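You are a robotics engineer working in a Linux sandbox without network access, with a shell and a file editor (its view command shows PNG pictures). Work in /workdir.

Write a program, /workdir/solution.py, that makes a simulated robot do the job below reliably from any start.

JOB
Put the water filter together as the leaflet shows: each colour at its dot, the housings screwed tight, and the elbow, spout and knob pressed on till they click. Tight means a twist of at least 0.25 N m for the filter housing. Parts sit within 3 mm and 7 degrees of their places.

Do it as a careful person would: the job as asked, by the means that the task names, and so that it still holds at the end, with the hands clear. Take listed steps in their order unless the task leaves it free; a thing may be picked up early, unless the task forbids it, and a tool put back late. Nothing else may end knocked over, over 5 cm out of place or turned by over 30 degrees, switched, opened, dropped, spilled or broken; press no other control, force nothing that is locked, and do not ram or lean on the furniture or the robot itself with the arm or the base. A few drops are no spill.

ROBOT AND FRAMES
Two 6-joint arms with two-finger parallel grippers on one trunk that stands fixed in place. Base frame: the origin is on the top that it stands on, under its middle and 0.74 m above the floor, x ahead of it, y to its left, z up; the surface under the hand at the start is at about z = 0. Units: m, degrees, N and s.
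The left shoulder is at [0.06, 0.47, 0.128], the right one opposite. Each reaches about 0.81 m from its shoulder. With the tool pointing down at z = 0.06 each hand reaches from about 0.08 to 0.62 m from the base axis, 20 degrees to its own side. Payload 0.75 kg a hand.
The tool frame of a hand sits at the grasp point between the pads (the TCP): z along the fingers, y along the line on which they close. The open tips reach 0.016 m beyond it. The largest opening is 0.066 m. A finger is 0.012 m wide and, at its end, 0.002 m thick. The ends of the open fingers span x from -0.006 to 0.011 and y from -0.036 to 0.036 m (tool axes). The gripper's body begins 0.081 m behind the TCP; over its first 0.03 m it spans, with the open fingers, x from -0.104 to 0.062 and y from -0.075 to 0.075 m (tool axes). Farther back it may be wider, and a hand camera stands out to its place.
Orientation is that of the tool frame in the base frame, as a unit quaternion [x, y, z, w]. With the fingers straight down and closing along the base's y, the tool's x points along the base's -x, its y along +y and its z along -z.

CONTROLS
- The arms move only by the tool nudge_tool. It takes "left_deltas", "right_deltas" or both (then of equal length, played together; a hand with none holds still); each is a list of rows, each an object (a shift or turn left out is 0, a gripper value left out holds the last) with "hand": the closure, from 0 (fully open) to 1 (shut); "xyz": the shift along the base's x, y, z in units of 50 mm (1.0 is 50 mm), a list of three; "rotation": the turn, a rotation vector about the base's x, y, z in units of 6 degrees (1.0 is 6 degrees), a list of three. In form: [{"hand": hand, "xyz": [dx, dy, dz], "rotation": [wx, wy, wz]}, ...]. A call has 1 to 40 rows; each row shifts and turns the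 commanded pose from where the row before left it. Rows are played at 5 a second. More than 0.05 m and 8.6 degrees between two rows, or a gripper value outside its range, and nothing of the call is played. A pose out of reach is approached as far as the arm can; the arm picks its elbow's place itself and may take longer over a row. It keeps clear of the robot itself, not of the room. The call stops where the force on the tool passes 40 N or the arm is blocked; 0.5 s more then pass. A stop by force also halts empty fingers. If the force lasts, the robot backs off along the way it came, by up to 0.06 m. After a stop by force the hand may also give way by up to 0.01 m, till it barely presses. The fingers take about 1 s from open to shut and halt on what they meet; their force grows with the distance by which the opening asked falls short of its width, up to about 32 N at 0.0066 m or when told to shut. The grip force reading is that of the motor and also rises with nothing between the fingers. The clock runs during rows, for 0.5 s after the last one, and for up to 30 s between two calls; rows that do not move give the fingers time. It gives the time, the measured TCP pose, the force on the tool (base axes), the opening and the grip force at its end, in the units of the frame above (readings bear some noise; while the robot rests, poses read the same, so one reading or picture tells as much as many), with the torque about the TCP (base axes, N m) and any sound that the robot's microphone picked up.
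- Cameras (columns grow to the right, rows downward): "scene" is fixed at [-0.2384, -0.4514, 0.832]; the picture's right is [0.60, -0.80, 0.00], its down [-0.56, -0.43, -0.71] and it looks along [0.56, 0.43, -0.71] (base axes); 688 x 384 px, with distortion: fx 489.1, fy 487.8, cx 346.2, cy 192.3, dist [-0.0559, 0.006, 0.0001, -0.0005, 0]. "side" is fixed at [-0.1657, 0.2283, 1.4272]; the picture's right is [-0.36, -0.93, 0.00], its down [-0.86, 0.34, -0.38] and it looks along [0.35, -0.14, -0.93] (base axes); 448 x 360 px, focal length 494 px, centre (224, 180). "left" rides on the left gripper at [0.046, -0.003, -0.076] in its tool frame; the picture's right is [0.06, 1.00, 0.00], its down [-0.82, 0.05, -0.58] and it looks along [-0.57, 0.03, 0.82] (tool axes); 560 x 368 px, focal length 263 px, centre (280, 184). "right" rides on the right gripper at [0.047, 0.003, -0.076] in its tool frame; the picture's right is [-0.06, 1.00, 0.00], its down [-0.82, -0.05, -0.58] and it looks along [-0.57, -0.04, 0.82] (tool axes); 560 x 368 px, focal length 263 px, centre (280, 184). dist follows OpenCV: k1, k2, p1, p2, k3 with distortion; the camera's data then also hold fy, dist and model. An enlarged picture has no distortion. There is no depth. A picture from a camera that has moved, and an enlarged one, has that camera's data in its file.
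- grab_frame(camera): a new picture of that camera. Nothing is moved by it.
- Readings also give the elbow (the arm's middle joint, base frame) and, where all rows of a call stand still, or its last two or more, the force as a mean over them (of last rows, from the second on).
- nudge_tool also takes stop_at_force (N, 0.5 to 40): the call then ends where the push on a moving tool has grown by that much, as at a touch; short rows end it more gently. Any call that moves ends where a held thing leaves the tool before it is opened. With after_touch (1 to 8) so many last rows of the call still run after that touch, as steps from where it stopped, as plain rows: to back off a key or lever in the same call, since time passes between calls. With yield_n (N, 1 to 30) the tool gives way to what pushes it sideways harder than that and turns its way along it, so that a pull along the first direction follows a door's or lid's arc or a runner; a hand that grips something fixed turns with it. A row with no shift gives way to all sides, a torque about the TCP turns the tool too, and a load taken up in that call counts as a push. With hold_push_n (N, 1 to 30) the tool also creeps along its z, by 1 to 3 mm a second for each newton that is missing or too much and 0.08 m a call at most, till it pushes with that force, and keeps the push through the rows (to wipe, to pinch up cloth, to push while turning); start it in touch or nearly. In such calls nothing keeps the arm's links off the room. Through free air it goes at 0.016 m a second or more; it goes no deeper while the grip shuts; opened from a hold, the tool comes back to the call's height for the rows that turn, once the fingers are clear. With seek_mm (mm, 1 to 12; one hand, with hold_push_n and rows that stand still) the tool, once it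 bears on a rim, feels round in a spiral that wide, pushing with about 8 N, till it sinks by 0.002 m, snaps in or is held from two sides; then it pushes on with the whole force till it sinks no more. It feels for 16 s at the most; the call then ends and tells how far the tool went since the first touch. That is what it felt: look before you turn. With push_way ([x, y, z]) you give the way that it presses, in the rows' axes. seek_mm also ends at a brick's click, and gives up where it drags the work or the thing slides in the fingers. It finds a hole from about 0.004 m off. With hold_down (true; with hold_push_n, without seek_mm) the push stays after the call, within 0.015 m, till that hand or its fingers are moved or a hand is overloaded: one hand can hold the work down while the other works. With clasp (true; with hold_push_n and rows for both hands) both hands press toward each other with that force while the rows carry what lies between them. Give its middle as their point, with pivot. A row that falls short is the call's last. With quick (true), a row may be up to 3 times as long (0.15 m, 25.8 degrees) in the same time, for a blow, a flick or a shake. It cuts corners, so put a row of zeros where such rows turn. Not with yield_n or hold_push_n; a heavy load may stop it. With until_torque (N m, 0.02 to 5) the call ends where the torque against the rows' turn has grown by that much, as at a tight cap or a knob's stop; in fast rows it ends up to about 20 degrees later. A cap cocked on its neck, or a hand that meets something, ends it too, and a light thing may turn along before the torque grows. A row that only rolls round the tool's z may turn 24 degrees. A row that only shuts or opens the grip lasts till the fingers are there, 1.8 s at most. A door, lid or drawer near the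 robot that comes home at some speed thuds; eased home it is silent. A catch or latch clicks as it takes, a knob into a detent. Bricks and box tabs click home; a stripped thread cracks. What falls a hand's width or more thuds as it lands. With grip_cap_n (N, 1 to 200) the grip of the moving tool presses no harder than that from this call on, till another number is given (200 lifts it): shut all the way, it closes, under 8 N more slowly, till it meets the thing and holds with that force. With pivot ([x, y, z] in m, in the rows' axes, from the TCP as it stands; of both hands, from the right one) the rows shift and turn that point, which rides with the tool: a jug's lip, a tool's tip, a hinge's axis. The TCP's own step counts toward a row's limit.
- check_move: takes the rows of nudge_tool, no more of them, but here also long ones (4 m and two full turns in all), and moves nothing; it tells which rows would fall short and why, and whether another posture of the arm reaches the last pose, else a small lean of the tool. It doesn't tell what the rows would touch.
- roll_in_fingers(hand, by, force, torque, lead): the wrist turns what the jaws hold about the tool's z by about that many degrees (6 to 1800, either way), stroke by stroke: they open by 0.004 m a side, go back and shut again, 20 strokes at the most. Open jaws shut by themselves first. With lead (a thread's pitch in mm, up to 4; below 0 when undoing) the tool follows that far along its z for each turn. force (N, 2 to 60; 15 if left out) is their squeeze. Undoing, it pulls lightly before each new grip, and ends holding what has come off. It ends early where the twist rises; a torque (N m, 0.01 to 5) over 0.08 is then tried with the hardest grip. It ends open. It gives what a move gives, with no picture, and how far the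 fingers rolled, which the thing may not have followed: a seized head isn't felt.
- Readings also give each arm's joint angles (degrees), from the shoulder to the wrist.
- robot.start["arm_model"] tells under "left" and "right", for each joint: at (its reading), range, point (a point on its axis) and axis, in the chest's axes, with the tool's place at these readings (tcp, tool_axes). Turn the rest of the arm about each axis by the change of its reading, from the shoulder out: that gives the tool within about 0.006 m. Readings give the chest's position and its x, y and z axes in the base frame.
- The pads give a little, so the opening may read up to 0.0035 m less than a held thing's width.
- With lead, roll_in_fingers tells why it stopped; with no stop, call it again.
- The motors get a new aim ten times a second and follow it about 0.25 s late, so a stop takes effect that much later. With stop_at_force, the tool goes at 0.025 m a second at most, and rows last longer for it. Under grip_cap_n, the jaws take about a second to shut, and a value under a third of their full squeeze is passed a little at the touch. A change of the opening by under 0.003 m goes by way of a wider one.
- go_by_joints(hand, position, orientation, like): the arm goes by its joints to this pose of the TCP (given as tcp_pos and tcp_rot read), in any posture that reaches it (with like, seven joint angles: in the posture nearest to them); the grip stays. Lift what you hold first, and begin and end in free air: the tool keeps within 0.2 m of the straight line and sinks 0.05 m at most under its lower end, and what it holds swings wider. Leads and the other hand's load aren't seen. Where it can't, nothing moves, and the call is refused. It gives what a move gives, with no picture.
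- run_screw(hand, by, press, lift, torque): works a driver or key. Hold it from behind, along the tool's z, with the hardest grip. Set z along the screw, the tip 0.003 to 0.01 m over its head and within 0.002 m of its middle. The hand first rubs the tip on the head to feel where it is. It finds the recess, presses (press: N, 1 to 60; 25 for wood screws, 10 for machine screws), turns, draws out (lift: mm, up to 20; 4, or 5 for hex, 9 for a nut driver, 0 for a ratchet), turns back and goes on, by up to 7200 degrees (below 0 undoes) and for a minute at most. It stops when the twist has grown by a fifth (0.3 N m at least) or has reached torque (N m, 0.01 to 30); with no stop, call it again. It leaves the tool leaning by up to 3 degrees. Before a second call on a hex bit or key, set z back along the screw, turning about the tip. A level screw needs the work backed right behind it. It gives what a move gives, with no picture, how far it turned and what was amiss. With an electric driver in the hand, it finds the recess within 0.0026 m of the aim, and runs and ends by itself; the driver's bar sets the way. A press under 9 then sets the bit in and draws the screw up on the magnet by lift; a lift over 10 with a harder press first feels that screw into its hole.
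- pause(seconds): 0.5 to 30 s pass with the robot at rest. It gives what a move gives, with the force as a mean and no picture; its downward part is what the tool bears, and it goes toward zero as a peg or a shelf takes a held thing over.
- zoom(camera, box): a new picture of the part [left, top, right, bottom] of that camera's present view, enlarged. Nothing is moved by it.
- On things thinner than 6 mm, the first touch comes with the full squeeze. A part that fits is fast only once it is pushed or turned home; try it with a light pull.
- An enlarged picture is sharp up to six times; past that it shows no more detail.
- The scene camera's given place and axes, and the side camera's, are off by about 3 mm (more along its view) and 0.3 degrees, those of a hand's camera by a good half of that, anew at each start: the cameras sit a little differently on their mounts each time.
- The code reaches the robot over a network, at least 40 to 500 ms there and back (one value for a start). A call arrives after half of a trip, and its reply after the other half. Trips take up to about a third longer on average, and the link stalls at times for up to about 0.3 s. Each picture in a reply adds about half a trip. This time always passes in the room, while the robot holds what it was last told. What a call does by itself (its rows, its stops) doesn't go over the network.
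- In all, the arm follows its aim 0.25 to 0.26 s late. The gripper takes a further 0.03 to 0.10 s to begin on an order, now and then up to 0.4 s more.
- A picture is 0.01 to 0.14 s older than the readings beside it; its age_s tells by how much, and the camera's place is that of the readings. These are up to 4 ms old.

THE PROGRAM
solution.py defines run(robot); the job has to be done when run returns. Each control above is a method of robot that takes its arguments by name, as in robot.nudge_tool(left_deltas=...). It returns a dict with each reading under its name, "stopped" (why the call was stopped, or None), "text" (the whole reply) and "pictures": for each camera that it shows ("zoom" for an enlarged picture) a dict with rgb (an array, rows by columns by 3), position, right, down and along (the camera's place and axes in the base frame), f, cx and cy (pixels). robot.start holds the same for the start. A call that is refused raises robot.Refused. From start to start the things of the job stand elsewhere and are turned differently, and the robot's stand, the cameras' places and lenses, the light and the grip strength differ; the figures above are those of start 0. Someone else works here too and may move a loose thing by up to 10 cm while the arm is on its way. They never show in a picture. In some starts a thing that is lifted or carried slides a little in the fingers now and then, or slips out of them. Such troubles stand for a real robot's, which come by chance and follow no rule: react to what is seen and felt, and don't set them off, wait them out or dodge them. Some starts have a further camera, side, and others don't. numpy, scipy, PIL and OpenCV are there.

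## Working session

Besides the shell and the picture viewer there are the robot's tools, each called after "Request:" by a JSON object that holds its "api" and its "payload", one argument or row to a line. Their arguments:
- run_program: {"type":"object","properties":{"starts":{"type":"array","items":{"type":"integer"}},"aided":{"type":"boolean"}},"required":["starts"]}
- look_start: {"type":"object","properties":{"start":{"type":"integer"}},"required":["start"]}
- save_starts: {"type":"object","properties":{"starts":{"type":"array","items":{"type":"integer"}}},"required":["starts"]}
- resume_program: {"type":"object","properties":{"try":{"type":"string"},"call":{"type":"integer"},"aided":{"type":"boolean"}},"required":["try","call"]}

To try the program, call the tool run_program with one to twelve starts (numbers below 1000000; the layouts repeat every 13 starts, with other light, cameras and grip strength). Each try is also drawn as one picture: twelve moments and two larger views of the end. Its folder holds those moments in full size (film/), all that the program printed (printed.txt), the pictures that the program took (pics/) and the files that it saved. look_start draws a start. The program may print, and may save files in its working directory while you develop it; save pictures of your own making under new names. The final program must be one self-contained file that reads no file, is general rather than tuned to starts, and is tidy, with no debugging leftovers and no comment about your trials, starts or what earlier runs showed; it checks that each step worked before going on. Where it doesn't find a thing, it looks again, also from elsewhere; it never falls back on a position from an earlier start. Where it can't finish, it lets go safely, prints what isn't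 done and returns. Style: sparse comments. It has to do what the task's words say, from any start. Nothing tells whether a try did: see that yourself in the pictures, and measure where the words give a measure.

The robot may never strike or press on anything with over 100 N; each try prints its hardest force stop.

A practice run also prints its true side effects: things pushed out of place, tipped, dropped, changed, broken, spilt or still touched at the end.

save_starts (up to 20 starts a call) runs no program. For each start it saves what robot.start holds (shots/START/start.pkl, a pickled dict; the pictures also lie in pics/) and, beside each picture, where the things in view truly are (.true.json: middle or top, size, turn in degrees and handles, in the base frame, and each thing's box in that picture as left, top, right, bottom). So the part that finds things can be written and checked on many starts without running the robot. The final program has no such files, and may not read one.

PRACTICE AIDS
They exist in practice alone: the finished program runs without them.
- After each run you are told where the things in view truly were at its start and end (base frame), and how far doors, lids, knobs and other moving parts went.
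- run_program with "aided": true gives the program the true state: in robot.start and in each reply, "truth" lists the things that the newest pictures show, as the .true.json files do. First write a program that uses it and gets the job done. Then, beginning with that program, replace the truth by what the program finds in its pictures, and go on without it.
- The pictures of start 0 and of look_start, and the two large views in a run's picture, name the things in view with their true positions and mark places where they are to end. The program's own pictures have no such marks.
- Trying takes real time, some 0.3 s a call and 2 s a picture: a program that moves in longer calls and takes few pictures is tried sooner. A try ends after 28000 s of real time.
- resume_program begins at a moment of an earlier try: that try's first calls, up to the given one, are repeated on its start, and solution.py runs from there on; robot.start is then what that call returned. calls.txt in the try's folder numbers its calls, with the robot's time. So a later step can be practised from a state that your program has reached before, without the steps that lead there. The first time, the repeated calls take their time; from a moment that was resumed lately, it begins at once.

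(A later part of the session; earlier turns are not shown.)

```bash
cd /workdir/dev; cat src/e_*.py src/f_*.py
```

```text
# ---------------------------------------------------------------- moving

class Obstacles:
    """Signed distances to the table, the walls, the leaflet, the robot's stand and the things."""

    def __init__(self, board, things, balls=(), floor=0.0, bare=False):
        posts = [(np.array([-0.005, 0, 0.3]), UP, 0.3, 0.06)]
        for x, y, _ in SHOULDER.values():
            posts += [(np.array([x, y, 0]), UP, 0.082, 0.113), (np.array([x, y, 0]), UP, 0.14, 0.072)]
        self.boxes, self.floor = [], floor
        self.walls = apply(board.T, (0.375, 0.6, 0))[:2]
        balls = [np.reshape(balls, (-1, 4))]
        for thing in things if bare else [board] + things:
            shape = thing.shape
            posts += [(apply(thing.T, (x, y, (z0 + z1) / 2)), thing.axis, (z1 - z0) / 2, max(r0, r1))
                      for x, y, z0, z1, r0, r1, _ in shape.cones if z1 - z0 > 0.5 * MM]
            balls.append(placed(thing.T, shape.tube[::2]))
            if shape is LEAFLET:
                self.boxes.append((inv(thing.T @ pose(None, -0.05 * UP)), shape.box + [0.008, 0.008, 0.054]))
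            elif shape.box is not None:
                self.boxes.append((inv(thing.T), shape.box))
        posts += [(b[:3], UP, 0.8 * b[3], b[3]) for b in np.vstack(balls)]
        self.centre, self.axis, self.half, self.radius = (np.array(column) for column in zip(*posts))
        self.level, self.far = (self.centre * self.axis).sum(1), (self.centre ** 2).sum(1)

    def clearance(self, balls):
        p = balls[:, :3]
        h = p @ self.axis.T - self.level
        r = np.sqrt(np.maximum((p * p).sum(1)[:, None] - 2 * p @ self.centre.T + self.far - h * h, 0)) - self.radius
        h = np.abs(h) - self.half
        gaps = [np.where((h > 0) & (r > 0), np.hypot(h, r), np.maximum(h, r)).min(1), p[:, 2] - self.floor,
                (self.walls - p[:, :2]).min(1)]
        for T, half in self.boxes:
            d = np.abs(apply(T, p)) - half
            gaps.append(norm(np.maximum(d, 0), axis=1) + np.minimum(d.max(1), 0))
        return np.min(gaps, 0) - balls[:, 3]


SHORT = np.array([1.5, 1.5, 1.5, 4, 4, 4]) * DEG


class Arm:
    """One arm. Poses are true ones; joint angles are as read."""

    def __init__(self, side, rig):
        self.side, self.rig, self.calibration = side, rig, rig.calibration
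        self.read(rig.robot.start)
        self.command, self.way = self.q.copy(), np.zeros(6)
        self.mount = inv(self.reading) @ View(rig.robot.start['pictures'][side], side, rig.calibration).given
        self.held = self.grasp = None

    def read(self, reply):
        self.reading = pose(Rotation.from_quat(reply[self.side + '_tcp_rot']).as_matrix(), reply[self.side + '_tcp_pos'])
        self.q = joints_for(self.side, self.reading)
        self.gap, self.force = reply[self.side + '_finger_gap'], np.array(reply[self.side + '_force'])
        self.twist = reply[self.side + '_wrist_torque'][2]

    @property
    def T(self):
        return self.calibration.tool(self.side, self.q)

    def solve(self, T, exact=True):
        """The joint angles for a pose, or None if it is out of reach; plans, not exact, keep some reach in hand."""
        true = joints_for(self.side, T)
        q = true - self.calibration.x[self.calibration.offset[self.side]]
        if exact:
            q = true - self.calibration.bend(self.side, q)
        inside = (q > JOINT_LOW).all() and (q < JOINT_HIGH).all() and true[2] > JOINT_LOW[2] - 5 * DEG
        return q if inside and norm(T[:3, 3] - T[:3, 2] * HAND - SHOULDER[self.side]) < (0.604 if exact else 0.595) else None

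    def balls(self, q=None, gap=None):
        q = self.q if q is None else q
        return arm_balls(self.side, q + self.calibration.x[self.calibration.offset[self.side]], self.gap if gap is None else gap)

    def slack(self, q, way):
        """How far the command must lead each joint, against friction and weight, when it moves that way."""
        load = gravity_torque(self.side, q)[1]
        return (np.array([0.26, 0.17 + 0.085 * load, 0.55, 0.15, 0.2, 0.3]) * way - [0, 0.15 * load, 0.6, 0, 0.07, 0]) * DEG

    def sync(self):
        """Sets the command to where the arm is, as it is not known after a stop."""
        self.command, self.way = self.q + self.slack(self.q, 0), np.zeros(6)
        T = chain(self.side, self.command)[2]
        with contextlib.suppress(Trouble):
            self.rig.call('go_by_joints', hand=self.side, position=T[:3, 3].tolist(), like=np.insert(self.q / DEG, 2, 0).tolist(),
                          orientation=Rotation.from_matrix(T[:3, :3]).as_quat().tolist())

    def rows(self, path, step):
        """Rows that carry the command along joint waypoints, in steps of at most that length."""
        extra = (self.command - self.q - self.slack(self.q, self.way)) * (np.abs(path - self.q) < SHORT).all()
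        rows, before = [], self.q
        for q in path:
            self.way = np.clip(self.way + (q - before) / (0.08 * DEG), -1, 1)
            goal, before = q + self.slack(q, self.way) + extra, q
            for count in itertools.count(1):
                poses = [chain(self.side, self.command + (goal - self.command) * i / count)[2] for i in range(count + 1)]
                moves = np.array([np.r_[b[:3, 3] - a[:3, 3], rot_vector(b[:3, :3] @ a[:3, :3].T)] for a, b in zip(poses, poses[1:])])
                if norm(moves[:, :3], axis=1).max() < step and norm(moves[:, 3:], axis=1).max() < 8.4 * DEG:
                    break
            rows += [{'xyz': (m[:3] / 0.05).tolist(), 'rotation': (m[3:] / (6 * DEG)).tolist()} for m in moves]
            self.command = goal
        return rows

    def play(self, rows, **options):
        for first in range(0, len(rows), 40):
            reply = self.rig.call('nudge_tool', **{self.side + '_deltas': rows[first:first + 40]}, **options)
            if reply['stopped']:
                self.sync()
                raise Trouble(f"the {self.side} arm was stopped: {reply['stopped']}")

    def follow(self, path, step=0.048, free=True):
        """Moves along joint waypoints; in free air it must arrive."""
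        for waypoints, limit in ((path, 0.009), (path[-1:], 0.015)):
            self.play(self.rows(waypoints, step))
            miss = log_pose(inv(self.reading) @ chain(self.side, path[-1])[2])
            if not free or (norm(miss[:3]) < limit and norm(miss[3:]) < 3 * DEG):
                return
            self.rig.note('ASTRAY', miss[:3] * 1e3, miss[3:] / DEG, self.force) #D
            self.sync()
        raise Trouble(f'the {self.side} arm falls short')

    def line(self, goal, step=0.02, **options):
        start = self.T
        count = int(norm(goal[:3, 3] - start[:3, 3]) / step + 1)
        turn = rot_vector(goal[:3, :3] @ start[:3, :3].T)
        return self.sweep([pose(rot(turn * s) @ start[:3, :3], start[:3, 3] + s * (goal[:3, 3] - start[:3, 3]))
                           for s in np.arange(1, count + 1) / count], **options)

    def sweep(self, poses, **options):
        path = [self.solve(T) for T in poses]
        if any(q is None for q in path):
            raise Trouble(f'the {self.side} arm cannot reach')
        return self.follow(path, **options)

    def plumb(self, shift, point):
        """Shifts that point of the tool a little, sparing the waist and the elbow, which stick and jump."""
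        origins, axes = joint_axes(chain(self.side, self.q + self.calibration.bend(self.side, self.q)))
        J = np.cross(axes, apply(self.T, point) - origins).T
        J *= [abs(unit(J[:, 0]) @ shift) > 2.5 * MM, shift[2] != 0, 0, 1, 1, 0]
        J[2] *= shift[2] != 0
        self.follow([self.q + np.linalg.solve(J.T @ J + 1e-5 * np.eye(6), J.T @ shift)], 0.008, free=False)

    def trim(self, point, spot, across=0.6 * MM):
        """Brings that point of the tool over the spot, and no lower than it."""
        for _ in range(6):
            miss = spot - apply(self.T, point)
            self.rig.note('  trim', miss * -1e3, self.force) #D
            if norm(miss[:2]) < across and miss[2] < 2.5 * MM:
                return
            self.plumb(np.r_[0.8 * miss[:2], miss[2] * (miss[2] >= 2.5 * MM)], point)

    def lower(self, point, spot, step, steer=True, patience=0.009):
        """Steps that point of the tool down to the spot, or till it bears on something; returns the height left."""
        idle = 0
        while True:
            miss = spot - apply(self.T, point)
            if miss[2] > -1 * MM or idle > patience:
                return -miss[2]
            drop = min(step, 0.8 * MM - miss[2])
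            self.plumb(np.r_[0.6 * miss[:2] * (steer and norm(miss[:2]) > 0.6 * MM), -drop], point)
            idle = max(0, idle + 0.8 * drop + apply(self.T, point)[2] - spot[2] + miss[2])
            self.rig.note('  low', (apply(self.T, point) - spot) * 1e3, self.force) #D

    def grip(self, gap, **options):
        self.play([{'hand': float(np.clip(1 - gap / OPEN, 0, 1))}], **options)

    def holds(self):
        return self.held is not None and self.gap > 2 * self.held.shape.radius - 0.005

    def clearance(self, q, obstacles, gap=None):
        balls = self.balls(q, gap)
        if self.held:
            tool = chain(self.side, q + self.calibration.x[self.calibration.offset[self.side]])[2]
            points = apply(tool @ self.grasp, self.held.shape.hull)
            points = np.vstack([points, points - UP * self.held.shape.slide])
            balls = np.vstack([balls, np.c_[points, np.zeros(len(points))]])
        return min(obstacles.clearance(balls).min(), self.folded(balls))

    @staticmethod
    def folded(balls):
        """The room between the hand and the upper arm."""
        upper, hand = balls[:len(UPPER_BALLS):2], balls[len(UPPER_BALLS) + len(FORE_BALLS)::3]
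        return (norm(upper[:, None, :3] - hand[:, :3], axis=2) - upper[:, 3:] - hand[:, 3]).min()

    def raised(self, q, lift):
        """Joint angles with the fingertips that much higher; the tool leans out if the reach asks for it."""
        T = self.calibration.tool(self.side, q)
        hinge = np.cross(unit((T[:3, 3] - SHOULDER[self.side]) * [1, 1, 0]), UP)
        for lean in (0, 5, 10, -10, 20, -20, 30):
            found = self.solve(pose(rot(hinge * lean * DEG) @ T[:3, :3], T[:3, 3] + UP * lift))
            if found is not None and np.abs(found - q).max() < 90 * DEG:
                return found

    def route(self, goal, obstacles, margin=0.014):
        """Joint waypoints to the goal that keep clear of everything, as low as may be; or None."""
        ends = [(self.calibration.tool(self.side, q)[:3, 3], self.clearance(q, obstacles)) for q in (self.q, goal)]

        def clear(a, b):
            count = int(np.abs((b - a) * [1, 1, 1, 0.5, 0.5, 0.3]).max() / (1.3 * DEG)) + 1
            for i in sorted(range(1, count + 1), key=lambda n: -(n & -n)):
                q = a + (b - a) * i / count
                here = chain(self.side, q + self.calibration.x[self.calibration.offset[self.side]])[2][:3, 3]
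                need = min([margin] + [room - 0.003 + 0.15 * norm(here - end) for end, room in ends])
                if self.clearance(q, obstacles) < need:
                    return False
            return True

        if clear(self.q, goal):
            return [goal]
        for level in np.arange(0.06, 0.36, 0.03):
            vias = [self.raised(q, level - end[2]) if level > end[2] + 0.005 else q for q, (end, _) in zip((self.q, goal), ends)]
            if all(q is not None for q in vias) and clear(*vias) and clear(self.q, vias[0]) and clear(vias[1], goal):
                return [q for q in vias if q is not self.q and q is not goal] + [goal]
        chance = np.random.default_rng(0)
        for lift in (0.03, 0.08, 0.15):
            a, b = (self.raised(q, lift) for q in (self.q, goal))
            a, b = a if a is not None and clear(self.q, a) else self.q, b if b is not None and clear(b, goal) else goal
            for _ in range(40):
                via = np.clip(a + (b - a) * chance.uniform(0, 1, 6) + chance.normal(0, 20 * DEG, 6), JOINT_LOW, JOINT_HIGH)
                if self.clearance(via, obstacles) > margin and clear(a, via) and clear(via, b):
                    return [a, via, b, goal]


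# ---------------------------------------------------------------- the robot and what it knows of the table

TALLEST = 0.14
STAND = np.vstack([np.c_[along(np.zeros(3), (-0.14, 0, 0.75), 30), np.r_[0.045, 0.035, np.full(28, 0.025)]]]
                  + [np.c_[p * [1, 1, 0] + z * UP + r * circle(16), np.full(16, size)] for p in SHOULDER.values()
                     for z, r, size in ((0.01, 0.087, 0.02), (0.03, 0.04, 0.028), (0.08, 0.025, 0.03), (0.15, 0.015, 0.035))]
                  + [np.c_[along(p * [1, 1, 0.3], p * [1, 1, 0.3] - [0.21, 0, 0], 5), np.full(5, 0.06)] for p in SHOULDER.values()])


class Rig:
    def __init__(self, robot):
        self.robot, self.calibration = robot, Calibration()
        self.arms = {side: Arm(side, self) for side in SIDES}
        self.fixed = {name: View(picture, name, self.calibration) for name, picture in robot.start['pictures'].items()
                      if name in ('scene', 'side')}
        self.board = self.leaflet = self.base = None
        self.floor = TALLEST
        self.parts, self.placed, self.gains, self.sounds = [], [], {}, ''
        self.lost, self.tried = [], []  # parts that were not where they seemed; tool poses that did not work

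    def call(self, name, **arguments):
        try:
            reply = getattr(self.robot, name)(**arguments)
        except self.robot.Refused as refusal:
            raise Trouble(f'{name} was refused: {refusal}') from None
        self.sounds += str(reply.get('heard', ''))
        if 'heard' in reply: self.note('HEARD', reply['heard']) #D
        if 'left_tcp_pos' in reply:
            for arm in self.arms.values():
                arm.read(reply)
                if arm.held:
                    arm.held.T = arm.T @ arm.grasp
        return reply

    def note(self, *words, view=None, thing=None): #D
        self.robot.note(*words, view=view, thing=thing, others=self.things()) #D
 #D
    def things(self, *without):
        return [t for t in [self.board, self.leaflet, self.base] + self.parts if t is not None and t not in without]

    def other(self, arm):
        return self.arms['left' if arm.side == 'right' else 'right']

    def obstacles(self, arm, *without):
        return Obstacles(self.board, self.things(self.board, arm.held, *without), self.other(arm).balls()[::2], self.floor)

    def picture(self, camera, box=None):
        if box is None:
            picture = self.call('grab_frame', camera=camera)['pictures'][camera]
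        else:
            picture = self.call('zoom', camera=camera, box=[float(b) for b in box])['pictures']['zoom']
        arm = self.arms.get(camera)
        view = View(picture, camera, self.calibration, arm and arm.mount)
        for other in self.arms.values():
            if other is arm:
                view.hide_fingers(arm.gap)
                view.hide_balls(other.balls()[:len(UPPER_BALLS)])
            else:
                view.hide_balls(other.balls())
        view.hide_balls(STAND)
        if box is None:
            view.balance(self.things())
            self.gains.setdefault(camera, []).append(view.gain)
        view.gain = np.median(self.gains[camera][-9:], 0)
        return view

    def tiles(self, camera, low, high, scale):
        """Enlarged pictures, at about scale px a metre, that cover a stretch of the table."""
        whole = self.fixed[camera]
        grid = np.mgrid[low[0]:high[0]:12j, low[1]:high[1]:20j, 0.03:0.03:1j].reshape(3, -1).T
        uv, depth = whole.project(grid)
        size = whole.size / np.clip(scale * np.median(depth) / whole.f, 1.05, 6)
        uv = np.clip(uv, 0, whole.size)
        first, last = np.maximum(uv.min(0) - 8, 0), np.minimum(uv.max(0) + 8, whole.size)
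        counts = np.ceil((last - first - 0.25 * size) / (0.75 * size)).astype(int)
        views = []
        for index in np.ndindex(*np.maximum(counts, 1)):
            share = np.where(counts > 1, np.array(index) / np.maximum(counts - 1, 1), 0.5)
            corner = np.clip(first + (last - first - size) * share, 0, whole.size - size)
            if (np.abs(uv - corner - size / 2) < 0.45 * size).all(1).any():
                views.append(self.picture(camera, np.r_[corner, corner + size]))
        return views

    def travel(self, arm, goal):
        path = None if goal is None else arm.route(goal, self.obstacles(arm))
        if path is None:
            raise Trouble(f'the {arm.side} arm finds no free way')
        arm.follow(path, 0.03 if arm.held else 0.048)

    def park(self, arm, waist=0.0):
        goal = np.array([waist * np.sign(SHOULDER[arm.side][1]), -8, 85, 0, 100, 0]) * DEG
        if np.abs(goal - arm.q).max() > 8 * DEG:
            self.travel(arm, goal)

    def viewpoint(self, arm, spot, distance, turn=0.0, pitch=0.0, below=18.0):
        """Joint angles that show the spot from that distance, about as wished; or None."""
        obstacles = self.obstacles(arm)
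        aim = apply(arm.mount, (0, 0, 0)) + distance * rot_y(-below * DEG)[:, 2]
        changes = itertools.product((0, 20, -20, 45, -45, 90, -90, 135, -135), (0, 10, -10, 20, -20, 35, -35))
        for swing, lean in sorted(changes, key=lambda c: abs(c[0]) + 3 * abs(c[1])):
            R = downward(heading(spot - SHOULDER[arm.side]) + (turn + swing) * DEG, (pitch + lean) * DEG)
            q = arm.solve(pose(R, spot - R @ aim))
            if q is not None and q[2] > 35 * DEG and arm.clearance(q, obstacles) > 0.015:
                return q

    def look(self, arm, spot, distance, **wishes):
        q = self.viewpoint(arm, np.asarray(spot, float), distance, **wishes)
        if q is None:
            raise Trouble(f'the {arm.side} arm cannot look there')
        self.travel(arm, q)
        return self.picture(arm.side)

    def enlarged(self, view, spot, size):
        """A new picture from the same camera of what lies within size of the spot."""
        uv, depth = view.project(spot)
        box = view.size * np.clip(2 * size * view.f / depth / view.size[1], 1 / 6, 0.95)
        corner = np.clip(uv - box / 2, 0, view.size - box)
        return self.picture(view.camera, np.r_[corner, corner + box])

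    def sight_fingers(self, arm, view):
        """Corrects the hand camera's mount by where the fingertips show."""
        tool, cal = Thing('knob', self.calibration.tool(arm.side, view.q)), self.calibration
        tool.gap, middle = arm.gap, pose(None, tool.shape.middle)
        info = fit(tool, [view], [], 0.005, np.r_[[0.004] * 3, [0.01] * 3], make=FingerEdges)
        if tool.score > 0.55:
            seen = inv(view.T) @ tool.T @ middle
            noise = np.linalg.inv(info / 2 + np.diag([1e3] * 3 + [10] * 3)) + np.diag([0.3 * MM] * 3 + [0.5 * DEG] * 3) ** 2
            states = cal.camera[arm.side]
            cal.update(lambda x: log_pose(inv(seen) @ inv(arm.mount @ exp_pose(x[states])) @ middle), noise, [states], 30)
            view.refresh()
        return tool.score

    def sight_base(self, view, reach):
        """Fits the base in the view and lets the calibration learn from it; True if that went well."""
        cal = self.calibration
        view.refresh()
        base, others = self.base.at(cal.base_pose()), self.things(self.base)
        if reach > 0.008:
            edges = Edges(view, base, others)
            if len(edges) < 40:
                return False
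            shift = edges.best_shift(reach)[0] / view.f
            base.T = view.T @ pose(rot((-shift[1], shift[0], 0))) @ inv(view.T) @ base.T
            fit(base, [view], others, 0.008)
        info = fit(base, [view], others, 0.003)
        if base.score < 0.4 or sum(map(len, base.edges)) < 50:
            return False
        middle = pose(None, BASE.middle)
        seen = inv(view.T) @ base.T @ middle
        lever = np.eye(6)
        lever[:3, 3:] = np.cross(np.eye(3), inv(seen)[:3, 3])
        noise = np.linalg.inv(info / 3 + np.diag([1e2] * 3 + [1] * 3)) + lever @ np.diag([0.3 * MM] * 3 + [0.07 * DEG] * 3) ** 2 @ lever.T
        states = [cal.camera[view.camera], cal.base] + ([] if view.q is None else [cal.offset[view.camera], cal.sag[view.camera]])
        good = cal.update(lambda x: log_pose(inv(seen) @ inv(view.pose_for(x)) @ cal.base_pose(x) @ middle), noise, states, 60)
        self.base.T = cal.base_pose()
        view.refresh()
        return good
```

```bash
cd /workdir/dev; cat src/g_*.py src/h_*.py
```

```text
# ---------------------------------------------------------------- finding things

def find_board(views):
    cell = 0.005
    grid = np.moveaxis(np.mgrid[-0.1:0.9:cell, -0.7:0.7:cell, BOARD.height:BOARD.height:1j][..., 0], 0, -1)
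    votes = np.zeros(grid.shape[:2], np.float32)
    for view in views:
        uv, _ = view.project(grid)
        votes += view.shows(uv) * (likeness(view.sample(uv), WOOD) - 0.25)
    votes[(grid[..., 0] < 0) | (np.abs(grid[..., 1]) > 0.58)] = -0.25
    options = []
    for yaw in np.arange(-30, 31, 2) * DEG:
        local = np.moveaxis(np.mgrid[-0.45:0.4501:cell, -0.45:0.4501:cell], 0, -1) @ rot_z(yaw)[:2, :2]
        sums = cv2.filter2D(votes, -1, (np.abs(local) < BOARD.box[:2]).all(-1).astype(np.float32), borderType=cv2.BORDER_CONSTANT)
        options.append((sums.max(), yaw, grid[np.unravel_index(sums.argmax(), sums.shape)]))
    _, yaw, spot = max(options, key=lambda o: o[0])
    board = Thing('board', pose(rot_z(yaw), spot * [1, 1, 0]))
    fit(board, views, [], 0.015, LEVEL)
    return board


def find_leaflet(views, board):
    """The leaflet leans back behind the board."""
    options = []
    for y, yaw in itertools.product((-0.08, -0.04, 0, 0.04, 0.08), (-8, 0, 8)):
        T = board.T @ pose(rot_z(yaw * DEG), (0.175, y, 0)) @ pose(rot_y(-60 * DEG)) @ pose(None, (LEAFLET.box[0], 0, 0))
        options.append(Thing('leaflet', T))
        fit(options[-1], views, [board], 0.025, LEVEL)
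    return max(options, key=lambda t: t.score)


def blobs(view, colour, level, smallest, largest, shades=(-0.6, 0.3)):
    """Patches of a colour whose area (m2), if they are at that level, is within bounds: their pixels."""
    mask = (likeness(cv2.blur(view.rgb, (3, 3)) * view.gain, colour, shades) > 0.4) & (view.hidden == 0)
    count, labels, stats, centres = cv2.connectedComponentsWithStats(mask.astype(np.uint8))
    spots = view.on_level(centres, level)
    area = stats[:, 4] * (view.project(spots)[1] / view.f) ** 2
    good = (area > smallest) & (area < largest) & (stats[:, 4] > 5) & (np.abs(spots[:, :2] - [0.33, 0]) < [0.42, 0.62]).all(1)
    for i in np.flatnonzero(good[1:]) + 1:
        x, y, w, h, _ = stats[i]
        yield np.argwhere(labels[y:y + h, x:x + w] == i)[:, ::-1] + np.array([x, y], float)


def find_base(views, others, shape):
    """Any two of its coloured dots tell where the base may be; its edges decide."""
    options = []
    level = BOARD.height + BASE.height
    for view in views:
        seen = [[view.on_level(b.mean(0), level) for b in blobs(view, dot[0], level, 1.5e-5, 3e-4)] for dot in DOTS[:3]]
        for i, j in ((0, 1), (0, 2), (1, 2)):
            a, b = (np.array([*DOTS[k][1:3], 0]) * MM for k in (i, j))
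            for p, q in itertools.product(seen[i], seen[j]):
                if abs(norm(q - p) - norm(b - a)) < 0.002 + 0.04 * norm(b - a):
                    R = rot_z(heading(q - p) - heading(b - a))
                    base = Thing('base', pose(R, ((p + q) / 2 - R @ (a + b) / 2) * [1, 1, 0] + UP * BOARD.height))
                    base.shape = shape
                    if not any(t.score > 0.5 and norm(t.T - base.T) < 0.1 for t in options):
                        fit(base, [view], others, 0.008, LEVEL * [1, 1, 6, 3, 3, 1])
                        options.append(base)
    return max([t for t in options if t.score > 0.4], key=lambda t: t.score * sum(map(len, t.edges)), default=None)


def ground(slab, points):
    """The slab's thickness where it is under the points."""
    return slab.shape.height * (np.abs(apply(inv(slab.T), points)[..., :2]) < slab.shape.box[:2]).all(-1)


def resting(kind, R, spot, level):
    """A part turned by R, its middle over the spot and its lowest point at that level."""
    shape = SHAPES[kind]
    low = ((shape.hull - shape.middle) @ R[2]).min()
    return Thing(kind, pose(R, np.r_[spot[:2], level - low] - R @ shape.middle))


@functools.cache
def attitudes(kind):
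    """Rotations that sample the ways a part may be turned; which of them are neighbours; and its skin in each."""
    shape = SHAPES[kind]
    either = shape.two_ended or kind in MOUTHS
    turns = np.array([tipped(azimuth, tilt) @ rot_z(twist - azimuth)
                      for tilt in np.arange(0, 91 if either else 181, 15) * DEG
                      for azimuth in np.linspace(0, 360, int(17.5 * np.sin(tilt)) + 1, endpoint=False) * DEG
                      for twist in np.arange(0, 360, 24 if len(shape.tube) else 360) * DEG
                      if not (either and tilt > 89 * DEG and azimuth > 179 * DEG)])
    alike = turns[:, :, 2] @ turns[:, :, 2].T
    near = (np.abs(alike) if either else alike) > np.cos(22 * DEG)
    if len(shape.tube):
        near &= turns[:, :, 0] @ turns[:, :, 0].T > np.cos(30 * DEG)
    waist = [shape.radius * circle(16) + UP * z for z in np.arange(0.015, shape.height - 0.01, 0.015)]
    skin = np.vstack([shape.hull] + waist)[::1 + 2 * (len(shape.tube) > 0)]
    return turns, near, ((skin - shape.middle) @ turns.transpose(0, 2, 1)).astype(np.float32)


def rest_poses(kind, spot, things):
    """The poses in which a part could come to rest about that spot, on whatever is there."""
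    turns, near, skins = attitudes(kind)
    cell, half = 0.002, SHAPES[kind].reach + 0.015
    grid = np.moveaxis(np.mgrid[-half:half:cell, -half:half:cell], 0, -1)
    rays = np.c_[grid.reshape(-1, 2), np.full(grid.size // 2, -20)]
    relief = 20 * (1 - cast(things, np.r_[spot[:2], 20], rays)[0]).reshape(grid.shape[:2])
    options = {}
    for shift in np.r_[[[0, 0]], 0.008 * circle(4)[:, :2]]:
        at = np.rint((skins[..., :2] + shift + half) / cell).astype(int)
        rest = (relief[at[..., 0], at[..., 1]] - skins[..., 2]).max(1)
        weight = rest + 0.25 * skins[..., 2].mean(1)
        for i in np.flatnonzero(weight < np.where(near, weight, np.inf).min(1) + 0.3 * MM):
            centre = np.r_[spot[:2] + shift, rest[i]]
            options.setdefault((i, round(rest[i] / 0.008)), Thing(kind, pose(turns[i], centre - turns[i] @ SHAPES[kind].middle)))
    return list(options.values())


def best_views(views, spot, size, count):
    """The views that show the spot best, from directions that differ."""
    ranked = []
    for view in views:
        uv, depth = view.project(spot + size * np.r_[circle(8), [UP, 0 * UP]])
        share = view.shows(uv).mean()
        if share > 0.5 and depth[0] > 0.04:
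            ranked.append([share ** 3 * min(view.f / depth[0], 1600), unit(view.origin - spot), view])
    chosen = []
    while ranked and len(chosen) < count:
        ranked.sort(key=lambda entry: entry[0])
        _, way, view = ranked.pop()
        chosen.append(view)
        for entry in ranked:
            entry[0] *= min(1, 0.05 + angle_between(way, entry[1]) / (25 * DEG))
    return chosen


def free_room(points, things, board):
    """How far the points are, sideways, from anything but the board."""
    balls = np.c_[points[:, :2], np.full((len(points), 2), (0.015, 0))]
    return Obstacles(board, [t for t in things if t is not board], floor=-1, bare=True).clearance(balls)


def likely_spots(colour, level, half, views, things, area, count, astray):
    """Spots where the views agree on a patch of that colour and half size; what has gone astray may be on the base too."""
    (low, high), board, base = area, things[0], next(t for t in things if t.kind == 'base')
    cell = np.clip(half / 4, 0.003, 0.006)
    grid = np.moveaxis(np.mgrid[low[0]:high[0]:cell, low[1]:high[1]:cell, 0:0:1j][..., 0], 0, -1)
    grid[..., 2] = ground(board, grid) + level + astray * (ground(base, grid) * 1.2)
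    points = grid.reshape(-1, 3)
    total, weight = np.zeros(len(points)), np.zeros(len(points))
    for view in views:
        uv, depth = view.project(points)
        rows = np.flatnonzero(view.shows(uv) & (depth > 0.05) & (view.f / depth > 450))
        if not len(rows):
            continue
        free = 1 - view.covered(things, colour if astray else None)
        sums = cv2.integral(np.dstack([view.evidence(colour) * free, free]).astype(np.float32))
        boxes = []
        for size in (half, 1.3 * half + 0.008):
            r = (size * view.f / depth[rows])[:, None]
            (x0, y0), (x1, y1) = (np.clip(uv[rows] + 1 + s * r, 0, view.size).astype(int).T for s in (-1, 1))
            boxes.append((sums[y1, x1] - sums[y0, x1] - sums[y1, x0] + sums[y0, x0]) / (4 * r * r))
        inner, rim = boxes[0], boxes[1] - boxes[0] * (half / size) ** 2
        seen = np.clip(inner[:, 1], 0, 1) ** 3
        contrast = inner[:, 0] / (inner[:, 1] + 0.05) - rim[:, 0] / (rim[:, 1] + 0.05)
        total[rows] += seen * np.sqrt(np.maximum(contrast, 0))
        weight[rows] += seen
    votes = cv2.GaussianBlur((total / (weight + 0.5)).reshape(grid.shape[:2]), (3, 3), 0).ravel()
    rows = np.flatnonzero(votes > 0.1)
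    votes[rows[free_room(points[rows], [t for t in things if not (astray and t is base)], board) < 0.004]] = 0
    spots = []
    while len(spots) < count and votes.max() > 0.1:
        spots.append(points[votes.argmax()])
        votes[norm(points - spots[-1], axis=1) < 1.3 * half] = 0
    return spots


def refit(part, views, things, doubt):
    upright = abs(part.axis[2]) > 0.999
    spread = [0.02, 0.02] + ([0.001, 0.01, 0.01] if upright else [0.004, 0.12, 0.12]) + [0.3]
    fit(part, views, things, 0.002 + 0.06 * part.shape.reach, spread, doubt=doubt, hunt=0.004 + 0.1 * part.shape.reach)
    if part.axis[2] > 0.998:
        part.score += 0.03
    elif part.score > part.shape.least:
        rests = rest_poses(part.kind, part.centre, things)
        part.score -= 0.1 * all(abs(t.axis @ part.axis) < np.cos(13 * DEG) or abs(t.centre[2] - part.centre[2]) > 0.007 for t in rests)


def hollow(part, views):
    """Above zero if the views show a mouth in the part's foot, below if they show none; zero if none faces it."""
    signs = []
    for view in views:
        to = apply(inv(part.T), view.origin)
        ring = circle(16)[circle(16) @ unit(to * [1, 1, 0]) < 0.3]
        uv = view.project(apply(part.T, np.array([ring * (MOUTHS[part.kind] + side) * MM for side in (-2, 2)])))[0]
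        if unit(to)[2] < -0.3 and view.shows(uv).all():
            inner, outer = np.log(view.sample(uv).mean(-1) + 10)
            signs.append(min(np.median(outer - inner), 0.3) - 0.13)
    return np.mean(signs) if signs else 0.0


def examine(options, views, things, doubt):
    """The pose near one of the options that suits the views best."""
    kind, shape = options[0].kind, options[0].shape
    views = best_views(views, np.mean([t.centre for t in options], 0), shape.radius, 4)
    for option in options:
        shifts = []
        for view in views[:2]:
            edges = Edges(view, option, things)
            if len(edges) > 12:
                shift, score = edges.best_shift(0.004 + 0.3 * shape.reach)
                shifts.append((score, view.on_level(view.project(option.centre)[0] + shift, option.centre[2]) - option.centre))
        if shifts:
            option.score = sum(score for score, _ in shifts)
            option.T = moved(option.T, max(shifts, key=lambda s: s[0])[1])
    options = sorted(options, key=lambda t: -t.score)[:3 + len(options) // 25]
    for option in options:
        refit(option, views, things, doubt)
    best = max(options, key=lambda t: t.score)
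    if kind in MOUTHS:
        if hollow(best.at(flipped(shape, best.T)), views) > hollow(best, views):
            best.T = flipped(shape, best.T)
        return best
    if len(shape.tube) and best.axis[2] > 0.7:
        turns = [rot_z(a * DEG) for a in range(30, 360, 30)]
    else:
        turns = [rot_y(np.pi)] * int(kind == 'housing' and best.axis[2] < 0.7)
    options = [Thing(kind, best.T @ pose(R, shape.middle - R @ shape.middle)) for R in turns if 0.4 < best.score < 0.75]
    for option in options:
        refit(option, views, things, doubt)
    return max([best] + options, key=lambda t: t.score)


def overlap(a, b):
    """Whether two parts would stand in each other."""
    def core(t):
        return t.centre + np.outer((-1, 0, 1), t.axis) * max(t.shape.height / 2 - t.shape.radius, 0)
    return norm(core(a)[:, None] - core(b), axis=2).min() < 0.7 * (a.shape.radius + b.shape.radius)


def find_parts(kind, count, views, things, placed, area, astray, doubt=2.5 * MM):
    shape, board, found = SHAPES[kind], things[0], []
    level = (shape.height + min(shape.height, 2 * shape.radius)) / 4
    half = max(0.85 * np.hypot(shape.radius, shape.height / 3), 1.2 * shape.cones[0, 6])
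    spots = likely_spots(shape.colour, level, half, views, things, area, count + (9 if kind == 'spout' else 4), astray)
    if kind == 'spout':
        spots = likely_spots(shape.colour, 0.055, 0.012, views, things, area, 5, astray) + spots
    elif astray and shape.colour.min() > 150:
        spots += likely_spots(np.array(ANY), level, half, views, things, area, 8, astray)
    rivals = [t for t in things if t.kind in SHAPES] + [t for t in placed if t.kind == kind]
    solid = [t for t in things if t.kind not in SHAPES and not (astray and t.kind == 'base')]
    for spot in spots:
        if sum(t.score > 1.25 * shape.least for t in found) >= count:
            break
        part = examine(rest_poses(kind, spot, things), views, things + found, doubt)
        if part.score > shape.least and not any(overlap(part, t) for t in rivals + [t for t in found if t.score > part.score]):
            if free_room(part.centre[None], solid, board) > (0 if astray else 0.4 * shape.radius):
                found = [t for t in found if not overlap(part, t)] + [part]
    return sorted(found, key=lambda t: -t.score)[:count]


TABLE_LOW, TABLE_HIGH = (0.02, -0.56), (0.66, 0.58)
WANTED = {'housing': 3, 'cap': 3, 'mineral cartridge': 1, 'washer': 3, 'flow limiter': 1, 'check valve': 1,
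          'carbon cartridge': 1, 'seal': 3, 'knob': 1, 'sediment cartridge': 1, 'elbow': 1, 'spout': 1}


class Survey(Rig):
    def first_look(self):
        """Finds the board, the leaflet and the base with the fixed cameras; returns their enlarged pictures."""
        views = [self.picture(camera) for camera in self.fixed]
        self.board = find_board(views)
        self.leaflet = find_leaflet(views, self.board)
        for arm in self.arms.values():
            arm.sync()
            self.sight_fingers(arm, self.picture(arm.side))
            self.park(arm)
        views = [view for camera in self.fixed for view in self.tiles(camera, TABLE_LOW, TABLE_HIGH, 1100)]
        self.base = find_base(views, self.things(), BASE)
        if self.base is None:
            raise Trouble('the base is not to be seen')
        self.calibration.free_base(self.base.T, 0.02)
        for camera in self.fixed:
            for view in self.tiles(camera, self.base.centre - 0.02, self.base.centre + 0.02, 1200)[:1]:
                views.append(view)
                self.sight_base(view, 0.015)
        return views

    def calibrate(self, arm):
        """Looks at the base from varied postures; returns the pictures."""
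        views, sighted = [], 0
        near = self.base.centre + 0.04 * unit((SHOULDER[arm.side] - self.base.centre) * [1, 1, 0])
        for distance, turn, pitch, below in ((0.36, 0, 10, 20), (0.3, 60, 0, 16), (0.3, 130, -20, 16), (0.27, 0, -10, 14),
                                             (0.3, -70, 10, 16), (0.36, -25, 35, 20), (0.27, 25, 30, 16)):
            try:
                views.append(self.look(arm, near, distance, turn=turn * np.sign(SHOULDER[arm.side][1]), pitch=pitch, below=below))
            except Trouble:
                continue
            self.sight_fingers(arm, views[-1])
            sighted += self.sight_base(views[-1], 0.05 if sighted < 1 else 0.02 if sighted < 4 else 0.01)
        if sighted < 4:
            raise Trouble(f'the {arm.side} hand camera does not find the base')
        return views

    def scan(self, arm, turn=0.0):
        """Pictures of the arm's half of the table."""
        views = []
        for x, y in ((0.47, 0.27), (0.5, 0.45), (0.3, 0.42), (0.18, 0.3), (0.15, 0.1), (0.3, 0.2)):
            try:
                views.append(self.look(arm, (x, y * np.sign(SHOULDER[arm.side][1]), 0), 0.34, turn=turn, pitch=0, below=17))
            except Trouble:
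                continue
        return views

    def missing(self):
        there = [t.kind for t in self.parts + self.placed]
        return {kind: count - there.count(kind) for kind, count in WANTED.items() if count > there.count(kind)}

    def doubts(self, part):
        """How often a part at this very place has not borne a closer look."""
        return sum(t.kind == part.kind and norm(t.centre - part.centre) < 0.008 for t in self.lost)

    def gather(self, views, area=(TABLE_LOW, TABLE_HIGH), doubts=1):
        """Adds the missing parts that the views show."""
        for view in views:
            view.refresh()
        placed = [t.at(self.base.T @ t.T) for t in self.placed]
        for kind, count in self.missing().items():
            lost = [t for t in self.lost if t.kind == kind]
            spare = any(self.doubts(t) > 1 for t in lost)
            found = find_parts(kind, count + spare, views, self.things(), placed, area, astray=bool(lost))
            found = sorted((t for t in found if self.doubts(t) <= doubts), key=lambda t: 0.15 * self.doubts(t) - t.score)[:count]
            self.parts += found
            for t in found: self.note('found', kind, t.score, t.centre * 1e3, angle_between(t.axis, UP) / DEG) #D
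        for view in views:
            view.maps = {}

    def lift_clear(self, arm):
        tip = apply(arm.T, TIP)[2] - (arm.held.shape.reach if arm.held else 0)
        goal = arm.raised(arm.q, TALLEST + 0.03 - tip) if tip < TALLEST + 0.02 else None
        if goal is not None:
            self.travel(arm, goal)

    @contextlib.contextmanager
    def warily(self):
        """While parts are astray, the hands keep above the tallest."""
        for arm in self.arms.values():
            self.lift_clear(arm)
        self.floor = TALLEST
        try:
            yield
        finally:
            self.floor = 0

    def nearest(self, spot):
        """The arm that is nearer to the spot; the other one makes way."""
        arm = min(self.arms.values(), key=lambda a: norm(SHOULDER[a.side] - spot))
        self.park(self.other(arm))
        return arm

    def locate_base(self):
        arm = self.nearest(self.base.centre)
        view = self.look(arm, self.base.centre, 0.34, below=17)
        self.calibration.loosen_base(0.01)
        if not self.sight_base(view, 0.02):
            self.park(arm)
            views = [view] + [view for camera in self.fixed for view in self.tiles(camera, TABLE_LOW, TABLE_HIGH, 1100)]
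            found = find_base(views, self.things(self.base), self.base.shape)
            if found is None:
                raise Trouble('the base is not to be seen')
            self.calibration.free_base(found.T, 0.01)
            self.base.T = found.T

    def search(self, spot=None):
        """Looks for the missing parts: first about the spot, then over the whole table."""
        if spot is not None and self.missing():
            spot, views = np.r_[spot[:2], 0.03], []
            with self.warily():
                arm = self.nearest(spot)
                for turn, pitch in ((-60, 0), (60, 0), (0, 20)):
                    with contextlib.suppress(Trouble):
                        views.append(self.look(arm, spot, 0.3, turn=turn, pitch=pitch, below=16))
                self.park(arm)
            views += [view for camera in self.fixed for view in self.tiles(camera, spot - 0.1, spot + 0.1, 1100)]
            self.gather(views, (np.maximum(spot[:2] - 0.16, TABLE_LOW), np.minimum(spot[:2] + 0.16, TABLE_HIGH)))
        for turn in (30, -40):
            if self.missing():
                views = []
                with self.warily():
                    for arm in self.arms.values():
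                        self.park(self.other(arm), turn / 2)
                        views += self.scan(arm, turn)
                    self.park(arm, turn / 2)
                self.gather(views + [view for camera in self.fixed for view in self.tiles(camera, TABLE_LOW, TABLE_HIGH, 1100)], doubts=9)

    def survey(self):
        views = self.first_look()
        for arm in self.arms.values():
            views += self.calibrate(arm) + self.scan(arm)
            self.park(arm)
        for view in views:
            view.refresh()
        fit(self.board, views, self.things(self.board), 0.008, LEVEL, doubt=0.002)
        self.gather(views)
        self.floor = 0
        self.search()
```

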